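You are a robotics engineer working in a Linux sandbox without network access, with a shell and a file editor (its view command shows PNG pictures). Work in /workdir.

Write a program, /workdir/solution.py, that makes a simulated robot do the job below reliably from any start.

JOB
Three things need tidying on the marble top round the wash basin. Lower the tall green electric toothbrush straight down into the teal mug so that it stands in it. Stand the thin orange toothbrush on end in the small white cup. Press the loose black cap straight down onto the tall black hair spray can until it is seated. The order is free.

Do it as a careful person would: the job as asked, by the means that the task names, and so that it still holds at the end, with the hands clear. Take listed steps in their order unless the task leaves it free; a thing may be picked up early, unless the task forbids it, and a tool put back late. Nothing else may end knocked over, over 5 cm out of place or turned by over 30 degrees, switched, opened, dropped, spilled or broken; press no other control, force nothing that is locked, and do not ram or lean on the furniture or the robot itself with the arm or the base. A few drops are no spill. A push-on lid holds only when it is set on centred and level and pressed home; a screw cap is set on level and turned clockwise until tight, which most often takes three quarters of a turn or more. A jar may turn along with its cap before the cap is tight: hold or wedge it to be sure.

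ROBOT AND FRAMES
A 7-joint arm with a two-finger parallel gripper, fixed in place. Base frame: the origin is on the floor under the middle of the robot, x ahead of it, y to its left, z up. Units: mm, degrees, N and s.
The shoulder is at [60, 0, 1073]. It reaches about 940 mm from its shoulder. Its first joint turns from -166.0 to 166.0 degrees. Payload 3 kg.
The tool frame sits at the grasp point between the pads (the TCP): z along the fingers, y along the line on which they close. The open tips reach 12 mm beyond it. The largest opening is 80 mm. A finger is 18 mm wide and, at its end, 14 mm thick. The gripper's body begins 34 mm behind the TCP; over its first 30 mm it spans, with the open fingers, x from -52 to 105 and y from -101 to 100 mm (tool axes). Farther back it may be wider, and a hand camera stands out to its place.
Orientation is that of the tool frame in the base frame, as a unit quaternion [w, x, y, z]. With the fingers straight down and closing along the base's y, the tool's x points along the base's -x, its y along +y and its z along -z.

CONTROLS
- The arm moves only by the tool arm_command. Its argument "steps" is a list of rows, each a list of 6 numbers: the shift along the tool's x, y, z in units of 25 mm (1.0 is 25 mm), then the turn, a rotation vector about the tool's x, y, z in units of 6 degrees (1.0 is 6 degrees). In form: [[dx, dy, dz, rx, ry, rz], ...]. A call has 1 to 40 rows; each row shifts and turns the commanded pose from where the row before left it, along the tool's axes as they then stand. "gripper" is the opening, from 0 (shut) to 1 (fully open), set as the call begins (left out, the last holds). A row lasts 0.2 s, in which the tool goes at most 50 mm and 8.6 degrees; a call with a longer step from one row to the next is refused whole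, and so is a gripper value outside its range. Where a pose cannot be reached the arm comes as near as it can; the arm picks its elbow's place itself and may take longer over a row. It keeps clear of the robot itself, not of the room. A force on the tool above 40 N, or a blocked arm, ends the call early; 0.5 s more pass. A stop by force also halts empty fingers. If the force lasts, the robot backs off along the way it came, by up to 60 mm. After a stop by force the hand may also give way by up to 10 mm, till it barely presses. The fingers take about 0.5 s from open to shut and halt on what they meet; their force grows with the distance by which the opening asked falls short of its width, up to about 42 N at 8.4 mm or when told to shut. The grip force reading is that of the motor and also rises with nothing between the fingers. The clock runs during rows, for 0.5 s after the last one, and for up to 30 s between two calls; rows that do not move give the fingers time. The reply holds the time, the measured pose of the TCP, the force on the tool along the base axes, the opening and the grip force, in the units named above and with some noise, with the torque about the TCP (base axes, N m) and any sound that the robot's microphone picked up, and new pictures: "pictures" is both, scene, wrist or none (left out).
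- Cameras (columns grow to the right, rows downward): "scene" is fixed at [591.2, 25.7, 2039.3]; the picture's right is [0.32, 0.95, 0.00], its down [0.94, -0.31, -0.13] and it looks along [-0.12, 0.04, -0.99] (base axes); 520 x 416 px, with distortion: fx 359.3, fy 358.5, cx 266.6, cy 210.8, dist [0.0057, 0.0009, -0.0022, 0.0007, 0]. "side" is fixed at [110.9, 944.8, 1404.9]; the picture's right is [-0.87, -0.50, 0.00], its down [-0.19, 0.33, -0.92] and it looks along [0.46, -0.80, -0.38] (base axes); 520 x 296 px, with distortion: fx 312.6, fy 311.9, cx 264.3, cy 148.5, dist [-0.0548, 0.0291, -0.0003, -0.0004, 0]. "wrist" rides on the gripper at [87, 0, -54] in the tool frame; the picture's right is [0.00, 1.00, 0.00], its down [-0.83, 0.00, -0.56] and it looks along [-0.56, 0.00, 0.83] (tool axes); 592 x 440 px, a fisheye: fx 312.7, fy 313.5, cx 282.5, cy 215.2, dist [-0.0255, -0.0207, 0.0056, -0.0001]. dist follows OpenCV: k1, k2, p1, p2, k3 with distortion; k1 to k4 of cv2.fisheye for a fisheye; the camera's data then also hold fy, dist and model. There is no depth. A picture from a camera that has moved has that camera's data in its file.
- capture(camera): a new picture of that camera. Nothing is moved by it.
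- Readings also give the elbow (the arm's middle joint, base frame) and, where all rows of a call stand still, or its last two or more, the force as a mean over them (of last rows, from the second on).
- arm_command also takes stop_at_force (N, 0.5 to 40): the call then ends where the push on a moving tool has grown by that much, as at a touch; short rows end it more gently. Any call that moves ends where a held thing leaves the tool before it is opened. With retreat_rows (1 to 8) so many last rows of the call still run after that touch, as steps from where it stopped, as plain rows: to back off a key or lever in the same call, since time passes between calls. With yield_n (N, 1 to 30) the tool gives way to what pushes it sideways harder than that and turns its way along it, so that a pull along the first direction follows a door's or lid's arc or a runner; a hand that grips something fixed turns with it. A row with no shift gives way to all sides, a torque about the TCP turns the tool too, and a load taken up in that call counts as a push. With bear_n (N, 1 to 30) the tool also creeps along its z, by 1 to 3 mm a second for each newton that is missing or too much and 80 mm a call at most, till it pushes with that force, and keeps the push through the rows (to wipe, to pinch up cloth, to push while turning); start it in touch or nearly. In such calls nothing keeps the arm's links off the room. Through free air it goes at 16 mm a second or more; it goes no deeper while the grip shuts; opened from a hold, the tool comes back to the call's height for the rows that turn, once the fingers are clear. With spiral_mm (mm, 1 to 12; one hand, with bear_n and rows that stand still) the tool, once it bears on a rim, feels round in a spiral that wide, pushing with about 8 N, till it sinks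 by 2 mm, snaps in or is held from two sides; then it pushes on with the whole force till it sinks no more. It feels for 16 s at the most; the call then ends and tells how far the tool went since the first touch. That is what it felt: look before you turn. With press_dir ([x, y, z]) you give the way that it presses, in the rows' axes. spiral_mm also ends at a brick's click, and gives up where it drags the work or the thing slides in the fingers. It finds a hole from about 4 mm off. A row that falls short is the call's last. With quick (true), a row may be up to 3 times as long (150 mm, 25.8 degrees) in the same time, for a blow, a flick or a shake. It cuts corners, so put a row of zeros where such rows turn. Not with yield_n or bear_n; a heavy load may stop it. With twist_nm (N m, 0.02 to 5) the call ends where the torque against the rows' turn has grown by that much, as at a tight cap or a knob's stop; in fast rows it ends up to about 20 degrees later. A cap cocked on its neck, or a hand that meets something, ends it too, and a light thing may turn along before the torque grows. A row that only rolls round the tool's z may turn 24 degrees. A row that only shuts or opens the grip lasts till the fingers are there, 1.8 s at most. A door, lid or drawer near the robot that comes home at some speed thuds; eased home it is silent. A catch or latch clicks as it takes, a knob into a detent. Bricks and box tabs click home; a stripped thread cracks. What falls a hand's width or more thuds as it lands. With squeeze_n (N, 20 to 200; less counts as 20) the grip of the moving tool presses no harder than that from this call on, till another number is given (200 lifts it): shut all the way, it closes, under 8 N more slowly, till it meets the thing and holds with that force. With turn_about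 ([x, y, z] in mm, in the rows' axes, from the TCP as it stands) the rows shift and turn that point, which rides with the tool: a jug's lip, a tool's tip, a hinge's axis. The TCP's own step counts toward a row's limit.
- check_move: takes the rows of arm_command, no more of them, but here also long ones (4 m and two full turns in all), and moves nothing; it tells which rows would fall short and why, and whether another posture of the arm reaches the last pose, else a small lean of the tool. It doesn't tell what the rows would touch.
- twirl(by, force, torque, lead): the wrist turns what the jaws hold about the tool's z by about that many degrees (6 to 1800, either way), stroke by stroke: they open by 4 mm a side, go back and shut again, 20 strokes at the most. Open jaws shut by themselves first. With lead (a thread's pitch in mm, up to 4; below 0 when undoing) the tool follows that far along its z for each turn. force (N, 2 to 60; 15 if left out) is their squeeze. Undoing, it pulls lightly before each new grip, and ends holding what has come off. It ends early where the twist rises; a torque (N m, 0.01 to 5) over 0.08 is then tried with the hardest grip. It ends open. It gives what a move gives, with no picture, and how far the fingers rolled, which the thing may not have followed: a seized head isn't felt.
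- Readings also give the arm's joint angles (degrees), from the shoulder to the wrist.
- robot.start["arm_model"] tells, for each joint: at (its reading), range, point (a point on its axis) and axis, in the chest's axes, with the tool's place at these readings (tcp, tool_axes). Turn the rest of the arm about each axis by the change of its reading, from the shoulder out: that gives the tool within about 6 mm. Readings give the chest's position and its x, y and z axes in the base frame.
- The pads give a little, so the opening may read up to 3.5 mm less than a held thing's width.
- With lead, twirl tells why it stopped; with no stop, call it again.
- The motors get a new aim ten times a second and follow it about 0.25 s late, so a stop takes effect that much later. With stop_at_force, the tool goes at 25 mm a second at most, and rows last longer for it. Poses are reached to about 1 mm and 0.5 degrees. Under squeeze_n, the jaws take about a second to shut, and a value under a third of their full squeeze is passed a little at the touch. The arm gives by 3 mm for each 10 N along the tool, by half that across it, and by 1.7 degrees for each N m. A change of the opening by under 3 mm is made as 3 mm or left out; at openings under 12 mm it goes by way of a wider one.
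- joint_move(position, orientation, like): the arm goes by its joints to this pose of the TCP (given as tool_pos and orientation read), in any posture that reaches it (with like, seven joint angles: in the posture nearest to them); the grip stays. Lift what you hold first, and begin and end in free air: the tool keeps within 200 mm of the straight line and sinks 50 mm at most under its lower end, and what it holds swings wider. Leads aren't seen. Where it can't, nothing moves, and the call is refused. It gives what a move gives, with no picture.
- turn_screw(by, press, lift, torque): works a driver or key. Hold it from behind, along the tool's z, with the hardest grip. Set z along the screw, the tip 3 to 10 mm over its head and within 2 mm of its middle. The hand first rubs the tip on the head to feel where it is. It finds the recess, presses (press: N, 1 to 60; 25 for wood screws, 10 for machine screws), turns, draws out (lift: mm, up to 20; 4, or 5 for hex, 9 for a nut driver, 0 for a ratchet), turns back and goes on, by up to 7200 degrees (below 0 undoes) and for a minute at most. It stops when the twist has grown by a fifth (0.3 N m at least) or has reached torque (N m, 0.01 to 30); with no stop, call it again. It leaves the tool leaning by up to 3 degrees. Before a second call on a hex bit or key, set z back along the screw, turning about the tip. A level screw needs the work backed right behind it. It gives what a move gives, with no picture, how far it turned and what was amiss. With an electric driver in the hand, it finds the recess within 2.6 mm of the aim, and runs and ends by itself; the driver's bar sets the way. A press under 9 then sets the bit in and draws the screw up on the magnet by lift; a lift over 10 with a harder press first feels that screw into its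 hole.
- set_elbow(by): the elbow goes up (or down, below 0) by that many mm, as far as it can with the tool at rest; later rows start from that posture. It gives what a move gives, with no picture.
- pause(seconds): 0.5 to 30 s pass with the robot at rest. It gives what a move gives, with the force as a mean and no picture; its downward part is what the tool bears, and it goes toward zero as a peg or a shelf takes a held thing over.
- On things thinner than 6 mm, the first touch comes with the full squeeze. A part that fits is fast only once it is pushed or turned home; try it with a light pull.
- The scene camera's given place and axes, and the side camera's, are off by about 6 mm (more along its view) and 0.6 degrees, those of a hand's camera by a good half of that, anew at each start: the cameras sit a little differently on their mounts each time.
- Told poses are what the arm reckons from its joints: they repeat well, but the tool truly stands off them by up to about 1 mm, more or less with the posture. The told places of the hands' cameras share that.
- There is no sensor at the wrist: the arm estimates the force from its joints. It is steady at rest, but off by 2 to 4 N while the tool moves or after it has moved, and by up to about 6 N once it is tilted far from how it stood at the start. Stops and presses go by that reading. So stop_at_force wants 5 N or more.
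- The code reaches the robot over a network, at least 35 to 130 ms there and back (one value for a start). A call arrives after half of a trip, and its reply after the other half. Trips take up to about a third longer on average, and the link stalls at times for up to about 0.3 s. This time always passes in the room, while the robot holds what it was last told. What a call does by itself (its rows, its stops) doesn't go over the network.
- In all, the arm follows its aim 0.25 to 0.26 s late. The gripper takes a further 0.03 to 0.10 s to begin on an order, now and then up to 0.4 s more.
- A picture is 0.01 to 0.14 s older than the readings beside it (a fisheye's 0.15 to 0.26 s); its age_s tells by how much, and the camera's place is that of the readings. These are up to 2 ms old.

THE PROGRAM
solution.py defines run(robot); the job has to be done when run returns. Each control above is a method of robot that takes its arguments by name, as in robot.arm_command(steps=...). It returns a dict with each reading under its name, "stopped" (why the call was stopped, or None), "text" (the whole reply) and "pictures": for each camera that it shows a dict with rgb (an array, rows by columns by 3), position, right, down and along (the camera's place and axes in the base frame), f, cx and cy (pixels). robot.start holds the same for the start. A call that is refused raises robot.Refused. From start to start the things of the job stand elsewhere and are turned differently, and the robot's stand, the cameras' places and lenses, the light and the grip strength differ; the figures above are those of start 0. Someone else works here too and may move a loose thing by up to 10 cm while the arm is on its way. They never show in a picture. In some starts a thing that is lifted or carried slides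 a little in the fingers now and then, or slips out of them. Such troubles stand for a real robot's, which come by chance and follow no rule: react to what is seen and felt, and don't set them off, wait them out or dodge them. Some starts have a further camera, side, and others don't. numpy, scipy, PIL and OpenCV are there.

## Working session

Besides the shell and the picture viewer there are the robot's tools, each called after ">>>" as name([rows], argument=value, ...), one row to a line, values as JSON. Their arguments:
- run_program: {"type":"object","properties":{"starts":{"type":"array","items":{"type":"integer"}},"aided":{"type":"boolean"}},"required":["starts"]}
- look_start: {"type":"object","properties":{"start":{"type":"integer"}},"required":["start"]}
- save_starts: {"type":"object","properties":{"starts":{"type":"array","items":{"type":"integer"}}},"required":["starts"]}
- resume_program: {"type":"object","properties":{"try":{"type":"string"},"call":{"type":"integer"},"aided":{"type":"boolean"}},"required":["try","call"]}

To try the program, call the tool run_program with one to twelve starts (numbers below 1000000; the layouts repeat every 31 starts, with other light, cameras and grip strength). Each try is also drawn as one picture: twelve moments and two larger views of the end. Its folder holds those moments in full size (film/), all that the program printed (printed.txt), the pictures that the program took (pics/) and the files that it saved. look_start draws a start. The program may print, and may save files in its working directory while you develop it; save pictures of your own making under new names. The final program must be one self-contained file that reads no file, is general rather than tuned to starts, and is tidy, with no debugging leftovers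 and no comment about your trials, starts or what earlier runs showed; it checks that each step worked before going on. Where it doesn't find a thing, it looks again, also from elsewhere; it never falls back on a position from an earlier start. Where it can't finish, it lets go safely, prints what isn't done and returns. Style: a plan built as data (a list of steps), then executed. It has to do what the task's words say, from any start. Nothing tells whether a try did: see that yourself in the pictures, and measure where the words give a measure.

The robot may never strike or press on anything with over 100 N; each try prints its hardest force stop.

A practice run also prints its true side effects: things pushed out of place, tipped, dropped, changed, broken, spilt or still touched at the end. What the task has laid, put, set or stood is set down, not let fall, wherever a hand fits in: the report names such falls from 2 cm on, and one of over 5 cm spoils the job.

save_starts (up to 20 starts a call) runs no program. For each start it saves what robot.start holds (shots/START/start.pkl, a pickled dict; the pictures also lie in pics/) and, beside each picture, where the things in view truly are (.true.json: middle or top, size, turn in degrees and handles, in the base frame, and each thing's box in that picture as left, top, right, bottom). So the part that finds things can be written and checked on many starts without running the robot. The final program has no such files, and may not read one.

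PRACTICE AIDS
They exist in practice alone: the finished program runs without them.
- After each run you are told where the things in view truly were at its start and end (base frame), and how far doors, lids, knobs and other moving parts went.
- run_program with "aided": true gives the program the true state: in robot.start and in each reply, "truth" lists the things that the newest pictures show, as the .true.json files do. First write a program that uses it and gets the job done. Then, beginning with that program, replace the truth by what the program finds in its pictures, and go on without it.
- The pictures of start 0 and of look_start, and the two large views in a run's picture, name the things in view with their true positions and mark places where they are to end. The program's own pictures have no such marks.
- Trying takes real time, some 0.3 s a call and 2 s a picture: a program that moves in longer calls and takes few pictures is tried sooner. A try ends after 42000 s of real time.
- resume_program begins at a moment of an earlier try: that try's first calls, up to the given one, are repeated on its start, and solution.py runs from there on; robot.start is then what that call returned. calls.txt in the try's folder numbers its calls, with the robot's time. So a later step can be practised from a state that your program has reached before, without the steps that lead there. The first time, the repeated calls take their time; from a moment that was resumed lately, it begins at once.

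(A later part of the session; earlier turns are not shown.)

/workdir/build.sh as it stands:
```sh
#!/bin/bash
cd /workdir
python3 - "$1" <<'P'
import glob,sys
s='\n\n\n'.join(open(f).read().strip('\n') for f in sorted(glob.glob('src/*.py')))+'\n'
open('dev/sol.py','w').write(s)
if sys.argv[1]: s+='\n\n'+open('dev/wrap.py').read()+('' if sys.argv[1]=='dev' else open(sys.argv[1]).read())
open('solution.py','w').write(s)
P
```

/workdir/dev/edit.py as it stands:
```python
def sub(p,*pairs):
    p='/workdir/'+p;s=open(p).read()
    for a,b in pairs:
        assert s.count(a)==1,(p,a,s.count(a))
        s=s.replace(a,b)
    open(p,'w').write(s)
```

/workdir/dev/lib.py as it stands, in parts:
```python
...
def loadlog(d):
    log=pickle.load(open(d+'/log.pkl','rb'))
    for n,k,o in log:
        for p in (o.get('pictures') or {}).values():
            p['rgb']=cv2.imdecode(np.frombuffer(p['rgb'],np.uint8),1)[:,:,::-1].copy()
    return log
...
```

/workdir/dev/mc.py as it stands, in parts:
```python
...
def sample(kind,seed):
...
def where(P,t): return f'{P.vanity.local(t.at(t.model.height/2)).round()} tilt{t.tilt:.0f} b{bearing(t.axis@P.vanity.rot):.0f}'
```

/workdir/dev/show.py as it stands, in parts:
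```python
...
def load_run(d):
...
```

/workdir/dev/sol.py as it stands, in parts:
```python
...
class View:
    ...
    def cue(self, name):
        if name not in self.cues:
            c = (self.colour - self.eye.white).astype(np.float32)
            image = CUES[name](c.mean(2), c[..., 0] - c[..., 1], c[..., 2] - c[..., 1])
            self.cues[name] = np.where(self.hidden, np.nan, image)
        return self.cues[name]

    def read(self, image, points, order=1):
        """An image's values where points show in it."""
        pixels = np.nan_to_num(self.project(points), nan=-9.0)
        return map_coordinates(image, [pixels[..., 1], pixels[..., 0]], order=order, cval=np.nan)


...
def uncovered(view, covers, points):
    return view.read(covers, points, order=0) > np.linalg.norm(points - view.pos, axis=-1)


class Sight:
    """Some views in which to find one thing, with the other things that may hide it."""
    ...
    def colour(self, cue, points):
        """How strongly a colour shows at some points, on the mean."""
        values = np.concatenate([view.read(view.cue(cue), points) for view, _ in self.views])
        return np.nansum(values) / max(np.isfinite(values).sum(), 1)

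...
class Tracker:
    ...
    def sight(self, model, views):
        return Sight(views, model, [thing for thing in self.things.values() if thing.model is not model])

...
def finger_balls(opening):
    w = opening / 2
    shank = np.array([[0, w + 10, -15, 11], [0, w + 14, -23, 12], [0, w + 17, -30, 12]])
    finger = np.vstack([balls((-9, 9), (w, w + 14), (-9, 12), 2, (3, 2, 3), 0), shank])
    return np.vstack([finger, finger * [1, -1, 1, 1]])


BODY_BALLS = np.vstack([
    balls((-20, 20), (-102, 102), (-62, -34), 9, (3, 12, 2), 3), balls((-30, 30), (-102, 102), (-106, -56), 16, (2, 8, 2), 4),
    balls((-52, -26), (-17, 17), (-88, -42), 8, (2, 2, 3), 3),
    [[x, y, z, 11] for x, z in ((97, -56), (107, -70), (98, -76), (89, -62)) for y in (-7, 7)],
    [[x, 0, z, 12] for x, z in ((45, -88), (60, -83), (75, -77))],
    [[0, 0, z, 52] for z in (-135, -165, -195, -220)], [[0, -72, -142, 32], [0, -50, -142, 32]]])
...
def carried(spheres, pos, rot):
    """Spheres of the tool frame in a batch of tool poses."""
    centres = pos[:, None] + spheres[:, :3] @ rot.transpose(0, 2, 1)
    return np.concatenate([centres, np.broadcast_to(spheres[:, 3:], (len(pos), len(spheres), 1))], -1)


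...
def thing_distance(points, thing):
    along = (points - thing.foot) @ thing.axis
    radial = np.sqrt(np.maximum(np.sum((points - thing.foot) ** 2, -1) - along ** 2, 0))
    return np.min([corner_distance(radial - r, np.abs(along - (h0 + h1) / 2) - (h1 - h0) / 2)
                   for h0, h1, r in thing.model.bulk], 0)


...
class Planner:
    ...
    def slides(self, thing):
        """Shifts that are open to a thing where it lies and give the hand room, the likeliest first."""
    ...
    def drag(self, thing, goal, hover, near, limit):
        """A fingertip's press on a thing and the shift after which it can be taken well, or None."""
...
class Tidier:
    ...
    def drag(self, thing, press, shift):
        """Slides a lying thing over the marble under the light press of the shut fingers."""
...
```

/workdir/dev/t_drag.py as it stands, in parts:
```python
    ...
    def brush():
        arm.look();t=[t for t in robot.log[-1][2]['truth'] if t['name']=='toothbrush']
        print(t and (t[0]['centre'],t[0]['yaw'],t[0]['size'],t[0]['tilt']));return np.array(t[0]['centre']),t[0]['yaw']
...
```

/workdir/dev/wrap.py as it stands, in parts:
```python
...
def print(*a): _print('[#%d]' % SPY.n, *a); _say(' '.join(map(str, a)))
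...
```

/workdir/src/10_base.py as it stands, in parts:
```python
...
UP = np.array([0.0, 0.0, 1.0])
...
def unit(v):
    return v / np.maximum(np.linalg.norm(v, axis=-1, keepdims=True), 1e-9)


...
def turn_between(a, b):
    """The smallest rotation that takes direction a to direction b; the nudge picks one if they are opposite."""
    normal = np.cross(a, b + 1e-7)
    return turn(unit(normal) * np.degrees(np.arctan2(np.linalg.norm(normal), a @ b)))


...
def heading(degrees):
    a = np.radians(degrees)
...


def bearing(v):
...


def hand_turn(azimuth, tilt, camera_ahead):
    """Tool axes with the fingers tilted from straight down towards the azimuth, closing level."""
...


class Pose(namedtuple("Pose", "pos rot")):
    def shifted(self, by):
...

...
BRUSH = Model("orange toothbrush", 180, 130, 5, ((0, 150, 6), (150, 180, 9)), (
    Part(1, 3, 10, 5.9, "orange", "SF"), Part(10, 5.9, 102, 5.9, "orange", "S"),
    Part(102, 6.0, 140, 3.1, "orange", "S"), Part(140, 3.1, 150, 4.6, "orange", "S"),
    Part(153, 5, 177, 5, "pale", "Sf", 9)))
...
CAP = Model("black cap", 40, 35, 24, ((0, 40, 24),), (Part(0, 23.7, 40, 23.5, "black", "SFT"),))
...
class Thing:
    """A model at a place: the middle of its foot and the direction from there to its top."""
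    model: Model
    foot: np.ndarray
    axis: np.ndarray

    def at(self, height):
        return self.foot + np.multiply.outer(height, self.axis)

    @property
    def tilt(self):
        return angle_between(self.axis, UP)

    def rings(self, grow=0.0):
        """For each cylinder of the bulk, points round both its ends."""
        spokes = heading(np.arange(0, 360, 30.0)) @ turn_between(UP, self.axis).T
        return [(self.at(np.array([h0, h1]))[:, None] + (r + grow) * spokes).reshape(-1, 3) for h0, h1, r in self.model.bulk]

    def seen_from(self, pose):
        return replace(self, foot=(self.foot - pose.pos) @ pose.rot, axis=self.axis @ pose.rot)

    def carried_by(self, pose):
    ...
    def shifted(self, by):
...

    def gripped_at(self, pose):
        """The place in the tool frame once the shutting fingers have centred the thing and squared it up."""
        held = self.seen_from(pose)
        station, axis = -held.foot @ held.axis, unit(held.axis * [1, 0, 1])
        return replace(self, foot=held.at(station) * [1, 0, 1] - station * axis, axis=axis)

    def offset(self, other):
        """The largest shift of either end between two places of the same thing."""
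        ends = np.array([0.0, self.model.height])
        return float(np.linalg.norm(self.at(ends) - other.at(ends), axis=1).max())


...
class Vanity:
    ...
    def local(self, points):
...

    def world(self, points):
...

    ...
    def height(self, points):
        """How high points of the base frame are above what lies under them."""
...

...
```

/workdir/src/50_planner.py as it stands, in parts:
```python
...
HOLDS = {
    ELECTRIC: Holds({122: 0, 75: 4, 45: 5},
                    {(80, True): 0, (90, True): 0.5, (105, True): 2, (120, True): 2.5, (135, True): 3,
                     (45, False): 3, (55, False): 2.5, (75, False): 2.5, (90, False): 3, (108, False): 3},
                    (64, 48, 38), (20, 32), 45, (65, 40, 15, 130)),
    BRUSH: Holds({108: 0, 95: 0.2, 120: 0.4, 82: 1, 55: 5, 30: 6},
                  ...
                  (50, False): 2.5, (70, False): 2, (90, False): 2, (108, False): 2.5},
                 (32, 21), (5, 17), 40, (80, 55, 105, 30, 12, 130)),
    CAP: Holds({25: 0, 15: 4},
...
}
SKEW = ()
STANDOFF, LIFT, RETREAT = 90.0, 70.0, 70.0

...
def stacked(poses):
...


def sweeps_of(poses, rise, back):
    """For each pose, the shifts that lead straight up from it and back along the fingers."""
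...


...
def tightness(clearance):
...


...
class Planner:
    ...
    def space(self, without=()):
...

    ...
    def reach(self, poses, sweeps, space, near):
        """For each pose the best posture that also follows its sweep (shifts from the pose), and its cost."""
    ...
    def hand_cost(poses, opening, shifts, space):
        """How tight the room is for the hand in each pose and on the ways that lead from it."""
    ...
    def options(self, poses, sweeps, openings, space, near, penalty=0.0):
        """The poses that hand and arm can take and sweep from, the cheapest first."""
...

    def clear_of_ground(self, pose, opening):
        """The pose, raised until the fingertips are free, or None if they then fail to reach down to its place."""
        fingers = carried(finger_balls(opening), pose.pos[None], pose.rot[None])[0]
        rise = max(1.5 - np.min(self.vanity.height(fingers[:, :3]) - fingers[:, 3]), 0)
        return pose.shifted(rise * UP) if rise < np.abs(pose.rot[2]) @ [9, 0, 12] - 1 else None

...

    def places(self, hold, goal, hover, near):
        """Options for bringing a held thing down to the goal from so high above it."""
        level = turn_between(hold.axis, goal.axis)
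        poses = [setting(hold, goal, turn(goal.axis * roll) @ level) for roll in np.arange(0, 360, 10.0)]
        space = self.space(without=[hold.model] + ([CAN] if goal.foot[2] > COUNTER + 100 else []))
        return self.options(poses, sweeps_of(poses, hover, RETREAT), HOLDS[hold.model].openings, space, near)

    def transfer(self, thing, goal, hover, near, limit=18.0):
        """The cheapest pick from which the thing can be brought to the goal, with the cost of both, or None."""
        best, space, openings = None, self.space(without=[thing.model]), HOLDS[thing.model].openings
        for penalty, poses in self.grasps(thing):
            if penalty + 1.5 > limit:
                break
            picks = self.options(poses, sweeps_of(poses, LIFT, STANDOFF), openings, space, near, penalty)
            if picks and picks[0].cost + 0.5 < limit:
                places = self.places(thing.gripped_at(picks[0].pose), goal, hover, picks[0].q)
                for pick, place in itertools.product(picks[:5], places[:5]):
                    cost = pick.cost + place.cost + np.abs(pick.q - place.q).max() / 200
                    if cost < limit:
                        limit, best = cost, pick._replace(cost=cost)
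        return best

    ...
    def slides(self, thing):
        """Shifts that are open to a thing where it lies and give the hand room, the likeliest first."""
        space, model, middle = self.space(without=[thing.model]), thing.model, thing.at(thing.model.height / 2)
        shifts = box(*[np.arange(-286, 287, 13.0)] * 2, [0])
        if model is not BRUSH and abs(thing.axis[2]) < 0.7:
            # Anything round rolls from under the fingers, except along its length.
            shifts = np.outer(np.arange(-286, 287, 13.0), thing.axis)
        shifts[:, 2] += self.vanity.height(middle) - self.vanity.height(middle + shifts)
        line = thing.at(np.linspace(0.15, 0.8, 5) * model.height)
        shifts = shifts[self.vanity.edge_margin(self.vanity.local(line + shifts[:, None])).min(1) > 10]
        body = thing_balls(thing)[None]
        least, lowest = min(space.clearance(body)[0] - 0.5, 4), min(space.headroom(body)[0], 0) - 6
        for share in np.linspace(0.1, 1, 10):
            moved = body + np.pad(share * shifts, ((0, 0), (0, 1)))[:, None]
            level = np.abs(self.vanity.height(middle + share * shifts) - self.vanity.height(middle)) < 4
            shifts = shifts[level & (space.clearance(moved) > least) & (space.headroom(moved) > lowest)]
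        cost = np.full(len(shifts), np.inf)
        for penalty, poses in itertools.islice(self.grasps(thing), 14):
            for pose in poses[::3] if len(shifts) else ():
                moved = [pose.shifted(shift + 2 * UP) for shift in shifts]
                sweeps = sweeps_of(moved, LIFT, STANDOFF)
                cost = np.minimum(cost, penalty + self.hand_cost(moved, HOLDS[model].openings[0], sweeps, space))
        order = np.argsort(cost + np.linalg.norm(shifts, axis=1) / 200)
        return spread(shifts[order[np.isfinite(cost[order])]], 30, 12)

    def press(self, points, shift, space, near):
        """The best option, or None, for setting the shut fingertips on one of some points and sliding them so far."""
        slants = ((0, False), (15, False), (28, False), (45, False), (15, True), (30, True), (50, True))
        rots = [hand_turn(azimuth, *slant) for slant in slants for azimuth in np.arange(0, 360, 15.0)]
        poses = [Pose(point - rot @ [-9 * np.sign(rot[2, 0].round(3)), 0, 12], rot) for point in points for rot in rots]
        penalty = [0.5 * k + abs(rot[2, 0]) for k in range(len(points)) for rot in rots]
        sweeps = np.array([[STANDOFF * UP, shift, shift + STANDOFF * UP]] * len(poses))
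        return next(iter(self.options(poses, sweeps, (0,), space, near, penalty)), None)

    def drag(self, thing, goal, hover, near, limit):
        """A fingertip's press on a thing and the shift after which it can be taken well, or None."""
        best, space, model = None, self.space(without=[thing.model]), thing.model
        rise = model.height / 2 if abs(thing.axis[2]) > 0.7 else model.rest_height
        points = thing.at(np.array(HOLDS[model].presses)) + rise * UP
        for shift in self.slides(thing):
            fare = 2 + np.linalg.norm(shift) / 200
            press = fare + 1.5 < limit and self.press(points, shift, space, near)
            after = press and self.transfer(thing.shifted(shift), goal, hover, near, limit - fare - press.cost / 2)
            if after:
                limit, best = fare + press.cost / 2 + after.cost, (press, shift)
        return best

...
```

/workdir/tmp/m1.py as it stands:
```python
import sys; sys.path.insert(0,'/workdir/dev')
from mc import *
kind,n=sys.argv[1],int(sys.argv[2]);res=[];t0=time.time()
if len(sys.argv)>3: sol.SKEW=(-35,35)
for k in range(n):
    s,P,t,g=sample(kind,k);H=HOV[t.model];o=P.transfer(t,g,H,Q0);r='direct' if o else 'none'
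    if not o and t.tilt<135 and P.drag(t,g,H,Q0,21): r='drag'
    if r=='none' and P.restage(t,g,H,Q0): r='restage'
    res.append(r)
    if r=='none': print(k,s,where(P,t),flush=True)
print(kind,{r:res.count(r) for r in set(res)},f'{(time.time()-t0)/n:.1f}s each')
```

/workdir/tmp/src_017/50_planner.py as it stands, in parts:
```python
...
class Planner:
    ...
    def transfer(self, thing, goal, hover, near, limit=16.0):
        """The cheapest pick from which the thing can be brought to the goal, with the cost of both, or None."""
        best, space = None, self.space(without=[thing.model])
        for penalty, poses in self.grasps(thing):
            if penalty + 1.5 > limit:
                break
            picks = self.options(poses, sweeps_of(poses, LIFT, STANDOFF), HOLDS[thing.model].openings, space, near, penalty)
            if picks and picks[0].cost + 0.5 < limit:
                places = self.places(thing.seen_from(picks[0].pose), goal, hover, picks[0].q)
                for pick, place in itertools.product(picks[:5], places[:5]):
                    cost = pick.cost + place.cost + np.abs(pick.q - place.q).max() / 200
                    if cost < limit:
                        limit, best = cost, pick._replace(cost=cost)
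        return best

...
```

```bash
cd /workdir; export OMP_NUM_THREADS=1 OPENBLAS_NUM_THREADS=1; python3 - <<'E'
import sys,re; sys.path.insert(0,'dev')
from edit import sub
s=open('src/50_planner.py').read()
a=s.index('    def clear_of_ground(');b=s.index('    def places(')
s=s[:a]+'''    def off_the_ground(self, poses, opening):
        """Grasps raised until the fingertips are free; the cost is endless where they then miss the thing's middle."""
        pos, rot = stacked(poses)
        fingers = carried(finger_balls(opening), pos, rot)
        rises = np.maximum(1.5 - np.min(self.vanity.height(fingers[..., :3]) - fingers[..., 3], 1), 0)
        depths = np.abs(rot[:, 2]) @ [9, 0, 12] - rises
        return [pose.shifted(rise * UP) for pose, rise in zip(poses, rises)], tightness(5 * (depths - 1))

    @staticmethod
    def grasps(thing):
        """For each hold, the least penalised first: its penalty and the poses round the thing that take it."""
        holds, frame = HOLDS[thing.model], turn_between(UP, thing.axis)
        if thing.is_lying:
            rolls = bearing(-UP @ frame) + np.array([0, -9, 9]) * (1 if thing.model is BRUSH else 2)
        else:
            rolls = np.arange(0, 360, 12.0)
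        for penalty, station, slant in sorted((a + b, s, slant) for s, a in holds.stations.items()
                                              for slant, b in holds.slants.items()):
            poses = [Pose(thing.at(station), frame @ hand_turn(roll, *slant)) for roll in rolls]
            if np.all(thing_distance(BODY_BALLS[:, :3], thing.seen_from(poses[0])) > BODY_BALLS[:, 3]):
                yield penalty, poses

'''+s[b:]
open('src/50_planner.py','w').write(s)
sub('src/50_planner.py',("SKEW = ()\n",""),
("""            picks = self.options(poses, sweeps_of(poses, LIFT, STANDOFF), openings, space, near, penalty)
""","""            poses, shallow = self.off_the_ground(poses, openings[0])
            picks = self.options(poses, sweeps_of(poses, LIFT, STANDOFF), openings, space, near, penalty + shallow)
"""),
("thing.gripped_at(picks[0].pose)","thing.seen_from(picks[0].pose)"),
("if model is not BRUSH and abs(thing.axis[2]) < 0.7:","if thing.is_lying and model is not BRUSH:"),
("rise = model.height / 2 if abs(thing.axis[2]) > 0.7 else model.rest_height","rise = model.rest_height if thing.is_lying else model.height / 2"),
("""        cost = np.full(len(shifts), np.inf)
        for penalty, poses in itertools.islice(self.grasps(thing), 14):
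            for pose in poses[::3] if len(shifts) else ():
                moved = [pose.shifted(shift + 2 * UP) for shift in shifts]
                sweeps = sweeps_of(moved, LIFT, STANDOFF)
                cost = np.minimum(cost, penalty + self.hand_cost(moved, HOLDS[model].openings[0], sweeps, space))
""","""        cost, opening = np.full(len(shifts), np.inf), HOLDS[model].openings[0]
        grasps = [(penalty, pose) for penalty, poses in self.grasps(thing) for pose in poses[::3]]
        for penalty, pose in grasps[:16] if len(shifts) else ():
            moved, shallow = self.off_the_ground([pose.shifted(shift) for shift in shifts], opening)
            tight = self.hand_cost(moved, opening, sweeps_of(moved, LIFT, STANDOFF), space)
            cost = np.minimum(cost, penalty + shallow + tight)
"""),
("(80, 55, 105, 30, 12, 130)","(80, 55, 105, 30, 12, 130, 165)"),
("((0, False), (15, False), (28, False), (45, False),","((0, False), (12, False), (22, False), (30, False), (45, False),"))
s=open('src/10_base.py').read()
a=s.index('    def gripped_at(');b=s.index('    def offset(')
s=s[:a]+s[b:]
s=s.replace('''    def rings(self''','''    @property
    def is_lying(self):
        return 45 < self.tilt < 135

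    def rings(self''')
open('src/10_base.py','w').write(s)
E
./build.sh dev; sed -i '/SKEW/d' tmp/m1.py
(timeout 570 python3 tmp/m1.py moved 120) > tmp/o1 2>&1 & (timeout 250 python3 tmp/m1.py electric 30; timeout 300 python3 tmp/m1.py cap 30) > tmp/o2 2>&1; wait; cat tmp/o1 tmp/o2
```

```text
32 23 [136. 433.   5.] tilt90 b-174
moved {'none': 1, 'direct': 49, 'drag': 70} 4.3s each
0 22 [ 89. 318.  14.] tilt90 b-31
2 22 [160. 378.  14.] tilt90 b-176
7 26 [133. 327.  14.] tilt90 b-175
15 26 [168. 317.  14.] tilt90 b-9
18 24 [146. 300.  14.] tilt90 b-21
19 15 [102. 383.  14.] tilt90 b159
electric {'direct': 8, 'restage': 10, 'none': 6, 'drag': 6} 2.1s each
0 22 [ 249. -298.   20.] tilt180 b0
5 18 [ 162. -325.   20.] tilt180 b0
6 12 [  95. -304.   24.] tilt90 b75
11 3 [ 137. -303.   20.] tilt180 b0
13 24 [ 205. -274.   24.] tilt90 b-52
18 24 [ 153. -353.   20.] tilt180 b0
26 23 [ 171. -379.   20.] tilt180 b0
cap {'drag': 4, 'restage': 7, 'direct': 12, 'none': 7} 2.7s each
```

```bash
cd /workdir; export OMP_NUM_THREADS=1 OPENBLAS_NUM_THREADS=1; cat > tmp/m2.py <<'E'
import sys; sys.path.insert(0,'/workdir/dev')
from mc import *
s,P,t,g=sample('moved',32)
print({m.name:P.vanity.local(x.foot).round() for m,x in P.things.items()})
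for c in ([136,433],[110,444],[150,450],[170,460],[120,425]):
    b=t.shifted(P.vanity.world([*c,5])-t.at(90));P.things[BRUSH]=b
    S=P.slides(b);print(c,[x[:2].round().tolist() for x in S])
    d=P.drag(b,g,115,Q0,21);print('   ',d and (d[1],d[0].cost,P.vanity.local(d[0].pose.pos),d[0].pose.rot[:,2]))
E
python3 tmp/m2.py
```

```text
{'electric toothbrush': array([174., 378.,   4.]), 'orange toothbrush': array([225., 442.,   5.]), 'teal mug': array([174., 378.,   0.]), 'white cup': array([ 74., 383.,   0.]), 'spray can': array([ 171., -300.,    0.]), 'black cap': array([  74., -347.,    0.]), 'shower gel': array([ 118., -447.,    0.]), 'shampoo': array([ 222., -419.,    0.]), 'soap dispenser': array([ 253., -214.,    0.]), 'rose water': array([ 259., -285.,    0.])}
[136, 433] [[-130.0, 0.0], [-169.0, -13.0], [-91.0, 13.0], [-156.0, 26.0]]
    None
[110, 444] [[-91.0, 0.0], [-117.0, -26.0], [-143.0, 0.0], [-52.0, -13.0]]
    (array([-91.,   0.,   0.]), np.float64(4.331452019996468), array([ 37.14, 435.7 ,  24.89]), array([ 0.48, -0.13, -0.87]))
[150, 450] [[-143.0, -13.0], [-182.0, -26.0], [-104.0, -13.0], [-169.0, 13.0]]
    None
[170, 460] [[-156.0, -26.0], [-195.0, -39.0], [-130.0, 0.0], [-182.0, 0.0]]
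    None
[120, 425] [[-104.0, 13.0], [-130.0, -13.0], [-143.0, 26.0], [-65.0, 13.0]]
    None
```

```bash
cd /workdir; export OMP_NUM_THREADS=1 OPENBLAS_NUM_THREADS=1; python3 - <<'E'
import sys,re; sys.path.insert(0,'dev')
from edit import sub
sub('src/50_planner.py',("""        slants = ((0, False), (12, False), (22, False), (30, False), (45, False), (15, True), (30, True), (50, True))
        rots = [hand_turn(azimuth, *slant) for slant in slants for azimuth in np.arange(0, 360, 15.0)]
""","""        tilts = (-45, -30, -22, -12, 0, 10, 20, 32, 45, 60)
        rots = [hand_turn(azimuth, abs(tilt), tilt > 0) for tilt in tilts for azimuth in np.arange(0, 360, 15.0)]
"""),("(80, 55, 105, 30, 12, 130, 165)","(80, 55, 105, 30, 10, 130, 170)"))
E
./build.sh dev; time python3 tmp/m2.py
cat > tmp/m3.py <<'E'
import sys; sys.path.insert(0,'/workdir/dev')
from mc import *
s,P,t,g=sample('moved',32)
b=t.shifted(P.vanity.world([150,450,5])-t.at(90));P.things[BRUSH]=b;sp=P.space(without=[BRUSH]);shift=np.array([-143,-13,0.])
tilts = (-45, -30, -22, -12, 0, 10, 20, 32, 45, 60)
for st in (80,130,170):
    K=[(tl,az) for tl in tilts for az in np.arange(0,360,15.)]
    rots=[hand_turn(az,abs(tl),tl>0) for tl,az in K];point=b.at(st)+5*UP
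    poses = [Pose(point - rot @ [-9 * np.sign(rot[2, 0].round(3)), 0, 12], rot) for rot in rots]
    sweeps = np.array([[STANDOFF * UP, shift, shift + STANDOFF * UP]] * len(poses))
    c=P.hand_cost(poses,0,sweeps,sp);ok=np.flatnonzero(np.isfinite(c))
    if len(ok):
        q,r=P.reach([poses[k] for k in ok],sweeps[ok],sp,Q0);print(st,[(K[k],round(c[k],1),round(x,1)) for k,x in zip(ok,r)])
E
python3 tmp/m3.py
```

```text
{'electric toothbrush': array([174., 378.,   4.]), 'orange toothbrush': array([225., 442.,   5.]), 'teal mug': array([174., 378.,   0.]), 'white cup': array([ 74., 383.,   0.]), 'spray can': array([ 171., -300.,    0.]), 'black cap': array([  74., -347.,    0.]), 'shower gel': array([ 118., -447.,    0.]), 'shampoo': array([ 222., -419.,    0.]), 'soap dispenser': array([ 253., -214.,    0.]), 'rose water': array([ 259., -285.,    0.])}
[136, 433] [[-130.0, 0.0], [-169.0, -13.0], [-91.0, 13.0], [-156.0, 26.0]]
    None
[110, 444] [[-91.0, 0.0], [-117.0, -26.0], [-143.0, 0.0], [-52.0, -13.0]]
    (array([-91.,   0.,   0.]), np.float64(4.273981989712429), array([ 28.32, 435.64,  24.85]), array([ 0.71,  0.  , -0.71]))
[150, 450] [[-143.0, -13.0], [-182.0, -26.0], [-104.0, -13.0], [-169.0, 13.0]]
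    None
[170, 460] [[-156.0, -26.0], [-195.0, -39.0], [-130.0, 0.0], [-182.0, 0.0]]
    None
[120, 425] [[-104.0, 13.0], [-130.0, -13.0], [-143.0, 26.0], [-65.0, 13.0]]
    (array([-130.,  -13.,    0.]), np.float64(7.006446836713891), array([ 38.6 , 417.7 ,  24.85]), array([ 0.61, -0.35, -0.71]))
130 [((20, np.float64(270.0)), np.float64(2.5), np.float64(inf)), ((20, np.float64(285.0)), np.float64(2.5), np.float64(inf))]
170 [((-22, np.float64(300.0)), np.float64(2.0), np.float64(inf)), ((-22, np.float64(315.0)), np.float64(2.5), np.float64(inf)), ((10, np.float64(285.0)), np.float64(2.1), np.float64(inf)), ((20, np.float64(270.0)), np.float64(1.4), np.float64(inf)), ((20, np.float64(285.0)), np.float64(1.0), np.float64(inf)), ((20, np.float64(300.0)), np.float64(1.3), np.float64(inf))]
real	0m11.024s
user	0m10.681s
sys	0m0.340s
```

```bash
cd /workdir; export OMP_NUM_THREADS=1 OPENBLAS_NUM_THREADS=1; cat > tmp/d1.py <<'E'
import sys,glob; sys.path.insert(0,'/workdir/dev')
from show import *
def girth(sight,brush,h0,h1):
    vals=[];W=[]
    for view,covers in sight.views:
        line=brush.at(np.linspace(h0,h1,8));across=unit(np.cross(brush.axis,line-view.pos))
        pts=line[:,None]+across[:,None]*np.linspace(-11,11,23)[:,None]
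        w=view.read(view.cue('orange'),pts).sum(1);ok=np.isfinite(w)&uncovered(view,covers,line)
        vals.append(w[ok].mean() if ok.sum()>3 else np.nan)
    return np.array(vals)
def faces(view,cap):
    light=np.where(view.hidden,np.nan,view.colour.mean(2))-view.eye.white.mean()
    spokes=heading(np.arange(0,360,30.))@turn_between(UP,cap.axis).T;to=unit(view.pos-cap.at(20));c=to@cap.axis
    face=view.read(light,cap.at(40 if c>0 else 0)+np.vstack([8*spokes,14*spokes]))
    near=spokes[spokes@unit(to-c*cap.axis)>.4];side=view.read(light,cap.at(np.array([12.,20,28]))[:,None]+23.5*near)
    return c,np.nanmedian(face),np.nanmedian(side),np.linalg.norm(view.pos-cap.foot)
import warnings;warnings.simplefilter('ignore')
for d in sorted(glob.glob('/workdir/runs/017*')+glob.glob('/workdir/runs/014*')):
    d=d.split('/')[-1];log,V,van=load_run(d);out=[];out2=[]
    for n,v in V.items():
        T={t['name']:t for t in v.reply.get('truth') or []}
        b=v.things.get(BRUSH)
        if b is None and n<20: b=next((w.things[BRUSH] for w in V.values() if BRUSH in w.things),None)
        if b is not None and b.is_lying and 'toothbrush' in T and np.linalg.norm(b.at(90)-T['toothbrush']['centre'])<40:
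            s=Sight([v],BRUSH,[t for m,t in v.things.items() if m is not BRUSH]);r=[]
            for x in (b,Thing(BRUSH,b.at(153),-b.axis),Thing(BRUSH,b.at(180),-b.axis)): r.append((girth(s,x,20,60)-girth(s,x,124,148))[0])
            if np.isfinite(r).any(): out.append(f"{n}:{r[0]:.0f}/{r[1]:.0f}/{r[2]:.0f}")
        c=v.things.get(CAP)
        if c is None and n<20: c=next((w.things[CAP] for w in V.values() if CAP in w.things),None)
        if c is not None and c.foot[2]<890:
            f=faces(v,c)
            if np.isfinite(f).all() and f[0]>.2 and f[3]<600: out2.append(f"{n}:c{f[0]:.1f} {f[1]:.1f}/{f[2]:.1f}")
    print(d,' '.join(out[:9] if '22' not in d else out));print('      cap',' | '.join(out2[:3]+out2[-(3 if '19' not in d else 12):]))
E
python3 tmp/d1.py
```

```text
014_start11 4:8/-5/-7 13:6/-3/-7 19:6/-2/-7 48:6/-2/-7 54:6/-3/-7 60:5/-2/-5 62:2/-1/-3 64:2/-1/-2 86:5/-2/-6
      cap 6:c0.9 -1.5/-1.3 | 10:c1.0 -1.1/-0.9 | 130:c0.6 -1.2/-1.4 | 10:c1.0 -1.1/-0.9 | 130:c0.6 -1.2/-1.4 | 132:c0.4 -0.9/-1.5
014_start12 3:4/-1/-5 12:5/-2/-5 17:5/-2/-5 22:nan/1/nan 49:4/-2/-5 55:5/-2/-5 60:4/-1/-4 62:4/-2/-4 64:4/-1/-4
      cap 5:c0.9 -1.4/-1.3 | 9:c0.9 -1.2/-1.0 | 128:c0.6 -1.5/-1.6 | 128:c0.6 -1.5/-1.6 | 130:c0.4 -1.0/-1.6 | 132:c0.2 -1.7/-1.6
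014_start13 3:7/-4/-8 12:6/-4/-7 17:6/-3/-7 47:6/-2/-7 53:6/-4/-8 59:4/-1/-5 61:3/-1/-4 63:3/-2/-3 86:4/-1/-6
      cap 5:c0.9 -1.3/-1.2 | 9:c0.9 -1.0/-1.0 | 128:c0.6 -1.3/-1.5 | 9:c0.9 -1.0/-1.0 | 128:c0.6 -1.3/-1.5 | 130:c0.4 -1.2/-1.7
014_start14 3:7/-4/-8 12:5/-2/-7 18:5/-2/-6 48:6/-2/-7 54:5/-2/-7 59:5/-3/-4 82:8/-3/-9 84:9/-3/-9 86:6/-8/-6
      cap 5:c0.9 -1.5/-1.3 | 9:c0.9 -1.2/-0.9 | 123:c0.6 -1.4/-1.6 | 123:c0.6 -1.4/-1.6 | 125:c0.4 -1.2/-1.7 | 127:c0.2 -1.7/-1.7
014_start15 3:5/-1/-5 12:5/-1/-5 18:5/-2/-5 22:3/-1/-3 24:4/-1/-3 47:5/-1/-5 53:5/-1/-5 58:3/0/-4 79:5/-1/-5
      cap 5:c0.9 -1.4/-1.3 | 9:c1.0 -1.2/-0.9 | 147:c0.5 -1.3/-1.5 | 9:c1.0 -1.2/-0.9 | 147:c0.5 -1.3/-1.5 | 149:c0.3 -0.8/-1.5
014_start16 3:7/-3/-7 12:5/-3/-6 18:6/-3/-7 48:5/-2/-7 54:5/-3/-6 59:4/-2/-3 79:3/-2/-3 81:3/-1/-2 83:2/-1/-1
      cap 5:c0.9 -1.4/-1.2 | 9:c0.9 -1.0/-1.0 | 148:c0.6 -1.5/-1.6 | 148:c0.6 -1.5/-1.6 | 150:c0.4 -1.2/-1.7 | 152:c0.2 -1.8/-1.6
014_start17 3:5/-1/-5 12:6/-3/-7 18:5/-1/-6 47:4/-1/-6 53:6/-3/-7 61:6/-2/-7 63:7/-3/-7 65:7/-7/-6
      cap 5:c0.9 -1.4/-1.2 | 9:c0.9 -1.2/-1.1 | 103:c0.6 -1.5/-1.6 | 103:c0.6 -1.5/-1.6 | 105:c0.4 -1.2/-1.7 | 107:c0.2 -1.8/-1.6
014_start8 4:9/-8/-8 13:10/-4/-10 19:10/-4/-10 24:7/-4/-7 26:7/-3/-7 28:6/-3/nan 30:6/-2/-6 32:7/-2/-7 52:10/-4/-10
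      cap 6:c0.9 -1.5/-1.4 | 10:c0.9 -1.2/-1.0 | 124:c0.6 -1.3/-1.3 | 162:c1.0 -1.2/-1.1 | 164:c1.0 -1.5/-1.3 | 166:c0.9 -1.9/-1.0
017_start15 3:5/-0/-5 12:4/-1/-5 18:5/-2/-5 22:4/-1/-3 24:4/-1/-3 47:5/-1/-5 53:5/-2/-5 58:3/1/-4 60:4/0/-3
      cap 5:c0.9 -1.5/-1.3 | 9:c1.0 -1.2/-0.9 | 151:c0.5 -1.3/-1.4 | 9:c1.0 -1.2/-0.9 | 151:c0.5 -1.3/-1.4 | 153:c0.3 -0.8/-1.4
017_start18 4:5/-1/-5 13:4/-2/-5 19:4/-1/-5 22:5/-2/-6 54:4/-1/-5 60:5/-2/-5 64:7/-2/-8 66:8/-1/-8 68:7/-5/-6
      cap 6:c0.9 -1.4/-1.3 | 10:c0.9 -1.1/-0.9 | 22:c0.6 -1.3/-1.3 | 104:c0.8 -1.5/-1.4 | 106:c0.6 -1.4/-1.6 | 108:c0.4 -1.1/-1.7
017_start19 3:5/-0/-5 12:4/-1/-5 17:4/-1/-4 40:4/-1/-4 46:5/-1/-5 57:8/-11/-8 77:4/-1/-4 83:4/-1/-5 89:4/-1/-4
      cap 5:c0.9 -1.4/-1.3 | 9:c0.9 -1.2/-0.9 | 161:c0.5 -1.5/-1.6 | 5:c0.9 -1.4/-1.3 | 9:c0.9 -1.2/-0.9 | 161:c0.5 -1.5/-1.6 | 163:c0.3 -0.9/-1.6 | 197:c0.5 -3.0/-1.4 | 199:c0.3 -3.0/-1.8 | 285:c0.5 -3.1/-1.5 | 287:c0.3 -3.0/-1.7
017_start20 3:6/-2/-7 12:5/-2/-6 18:4/-1/-5 48:4/-1/-6 54:5/-2/-6 59:4/-2/-5 61:4/-2/-4 63:4/-2/-4 86:6/-2/-7
      cap 5:c0.9 -1.4/-1.3 | 9:c0.9 -1.2/-0.9 | 128:c0.5 -1.3/-1.5 | 9:c0.9 -1.2/-0.9 | 128:c0.5 -1.3/-1.5 | 130:c0.4 -0.9/-1.6
017_start21 4:6/-2/-7 13:4/-1/-5 18:5/-1/-6 48:5/-1/-6 54:4/-1/-4 59:4/-1/-4 61:4/-1/-4 63:3/-2/-3 82:6/-3/-8
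      cap 6:c0.9 -1.5/-1.4 | 10:c0.9 -1.2/-1.0 | 121:c0.6 -1.4/-1.5 | 121:c0.6 -1.4/-1.5 | 123:c0.4 -1.1/-1.7 | 125:c0.2 -0.8/-1.6
017_start22 3:4/-2/-5 12:4/-1/-5 18:4/-1/-4 23:4/-1/-4 25:4/-1/-4 29:5/-1/-6 50:5/-2/-5 56:4/-1/-5 62:4/-2/-4 81:4/-1/-5 83:5/-1/-6 85:6/-1/-6 104:5/-1/-7 106:6/-1/-6 108:4/0/-5 136:1/1/-4 138:-2/3/-2 140:-2/2/-2
      cap 5:c0.9 -1.4/-1.1 | 9:c0.9 -1.1/-0.9 | 179:c0.6 -1.4/-1.6 | 179:c0.6 -1.4/-1.6 | 181:c0.5 -1.2/-1.8 | 183:c0.2 -1.0/-1.8
017_start23 4:-3/6/3 13:2/-5/-3 19:1/2/-4 42:nan/nan/-5 48:2/-1/nan 55:nan/nan/-5 61:1/-1/nan 68:nan/nan/-5 74:2/-1/nan
      cap 6:c0.9 -1.4/-1.3 | 10:c0.9 -1.4/-1.2 | 285:c0.6 -1.6/-1.7 | 285:c0.6 -1.6/-1.7 | 287:c0.4 -1.1/-1.7 | 289:c0.2 -1.9/-1.7
017_start8 4:9/-8/-8 13:10/-4/-10 19:9/-4/-9 24:7/-4/-7 26:7/-3/-7 28:7/-3/-5 30:6/-2/-6 32:7/-2/-7 35:7/-2/-6
      cap 6:c0.9 -1.5/-1.5 | 10:c0.9 -1.2/-1.1 | 128:c1.0 -1.2/-1.0 | 128:c1.0 -1.2/-1.0 | 130:c1.0 -0.9/-1.2 | 132:c0.9 -1.2/-0.8
```

```bash
cd /workdir; grep -h REFUSED runs/01[2-9]*/printed.txt | cut -c1-150 | head; grep -c REFUSED runs/01[2-9]*/printed.txt | grep -v ':0'; python3 - <<'E'
import sys; sys.path.insert(0,'/workdir/dev')
from data import *
log=pickle.load(open('/workdir/runs/017_start19/log.pkl','rb')) if 0 else loadlog('/workdir/runs/017_start19')
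print(log[0][2]['arm_model']['range'])
for n,k,o in log[1:]:
    if n=='joint_move' and (144<=k['n']<=160 or 183<=k['n']<=196): print(k['n'],np.round(k['like']),np.round(o['joint angles']),o['tool_pos'])
E
sed -n 146,160p runs/017_start19/calls.txt | cut -c1-200
```

```text
[#108]    #108 REFUSED joint_move it found no way there; nothing moved
[#153]    #153 REFUSED joint_move it found no way there; nothing moved
[#156]    #156 REFUSED joint_move it found no way there; nothing moved
[#157]    #157 REFUSED joint_move it found no way there; nothing moved
[#187]    #187 REFUSED joint_move it found no way there; nothing moved
[#190]    #190 REFUSED joint_move it found no way there; nothing moved
[#193]    #193 REFUSED joint_move it found no way there; nothing moved
runs/013_start6/printed.txt:1
runs/017_start19/printed.txt:6
[[-164.0, 164.0], [-99.0, 99.0], [-164.0, 164.0], [6.0, 174.0], [-164.0, 164.0], [-33.0, 179.0], [-209.0, 119.0]]
144 [  72.  -18.  -33.  131.  -18.   27. -137.] [  71.  -18.  -32.  131.  -18.   27. -138.] [517.3, 346.6, 1192.5]
145 [  81.  -25.  -43.  141.  -23.   14. -177.] [  81.  -25.  -44.  141.  -23.   14. -177.] [487.2, 344.6, 1170.1]
148 [  81.  -29.  -40.  135.  -22.   24. -176.] [  81.  -29.  -40.  135.  -22.   24. -176.] [487.2, 344.8, 1230.5]
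149 [  92.  -11.  -60.  131.  -14.   38. -133.] [  90.  -10.  -58.  131.  -13.   37. -134.] [534.4, 291.0, 1065.1]
150 [104.   6. -80. 127.  -6.  51. -89.] [ 99.   5. -75. 127.  -9.  51. -87.] [553.1, 196.7, 1008.3]
151 [ 115.   24. -100.  124.    2.   64.  -46.] [ 115.   25. -100.  124.    2.   64.  -46.] [552.5, 128.0, 1066.9]
152 [ 127.   42. -120.  120.   10.   78.   -3.] [ 125.   44. -119.  120.   11.   78.   -4.] [509.9, 117.9, 1196.8]
154 [ 129.   49. -126.  118.   13.   82.   11.] [ 128.   51. -126.  118.   16.   83.   10.] [481.3, 128.7, 1246.4]
155 [ 134.   54. -133.  117.   16.   87.   26.] [ 136.   52. -133.  117.   14.   86.   28.] [444.1, 141.4, 1294.3]
159 [ 114.   40. -115.  131.   11.   55.   38.] [ 112.   42. -114.  131.   14.   55.   37.] [561.0, -3.7, 1129.3]
160 [ 91.  27. -98. 145.   9.  23.  49.] [ 91.  28. -97. 145.  11.  23.  47.] [560.7, -109.2, 984.2]
184 [ 57. -31. -35. 124.  -6.  86.  57.] [ 54. -30. -33. 124.  -5.  86.  55.] [446.4, 120.4, 1198.4]
185 [ 81.  -1. -68. 120.   2.  89.  54.] [ 75.  -0. -62. 120.   2.  89.  54.] [479.5, 107.1, 1047.5]
186 [ 108.   28. -102.  116.    8.   92.   53.] [ 108.   30. -102.  116.   10.   93.   52.] [495.2, 82.4, 1104.6]
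188 [ 117.   39. -114.  115.   11.   94.   52.] [ 117.   39. -114.  115.   10.   94.   53.] [486.5, 97.8, 1173.4]
189 [ 126.   48. -126.  113.   13.   95.   52.] [ 126.   49. -126.  113.   13.   95.   51.] [455.7, 125.3, 1254.5]
191 [ 129.   52. -129.  113.   14.   95.   52.] [ 131.   50. -130.  113.   12.   95.   53.] [440.0, 135.3, 1283.1]
192 [ 132.   55. -133.  112.   14.   96.   52.] [ 131.   56. -134.  113.   15.   96.   51.] [420.3, 145.1, 1312.2]
195 [ 112.   42. -117.  130.   15.   59.   47.] [ 111.   44. -116.  129.   17.   60.   46.] [553.1, -5.5, 1141.2]
196 [  93.   29. -100.  147.   15.   22.   44.] [ 93.  30. -99. 147.  17.  23.  42.] [547.6, -115.2, 984.3]
146 292.9 s arm_command
147 295.4 s arm_command
148 298.0 s joint_move
149 299.8 s joint_move
150 301.7 s joint_move
151 303.5 s joint_move
152 305.3 s joint_move
153 306.5 s joint_move
154 307.8 s joint_move
155 310.2 s arm_command
156 311.8 s joint_move
157 313.3 s joint_move
158 314.3 s arm_command
159 317.4 s arm_command
160 318.5 s arm_command
```

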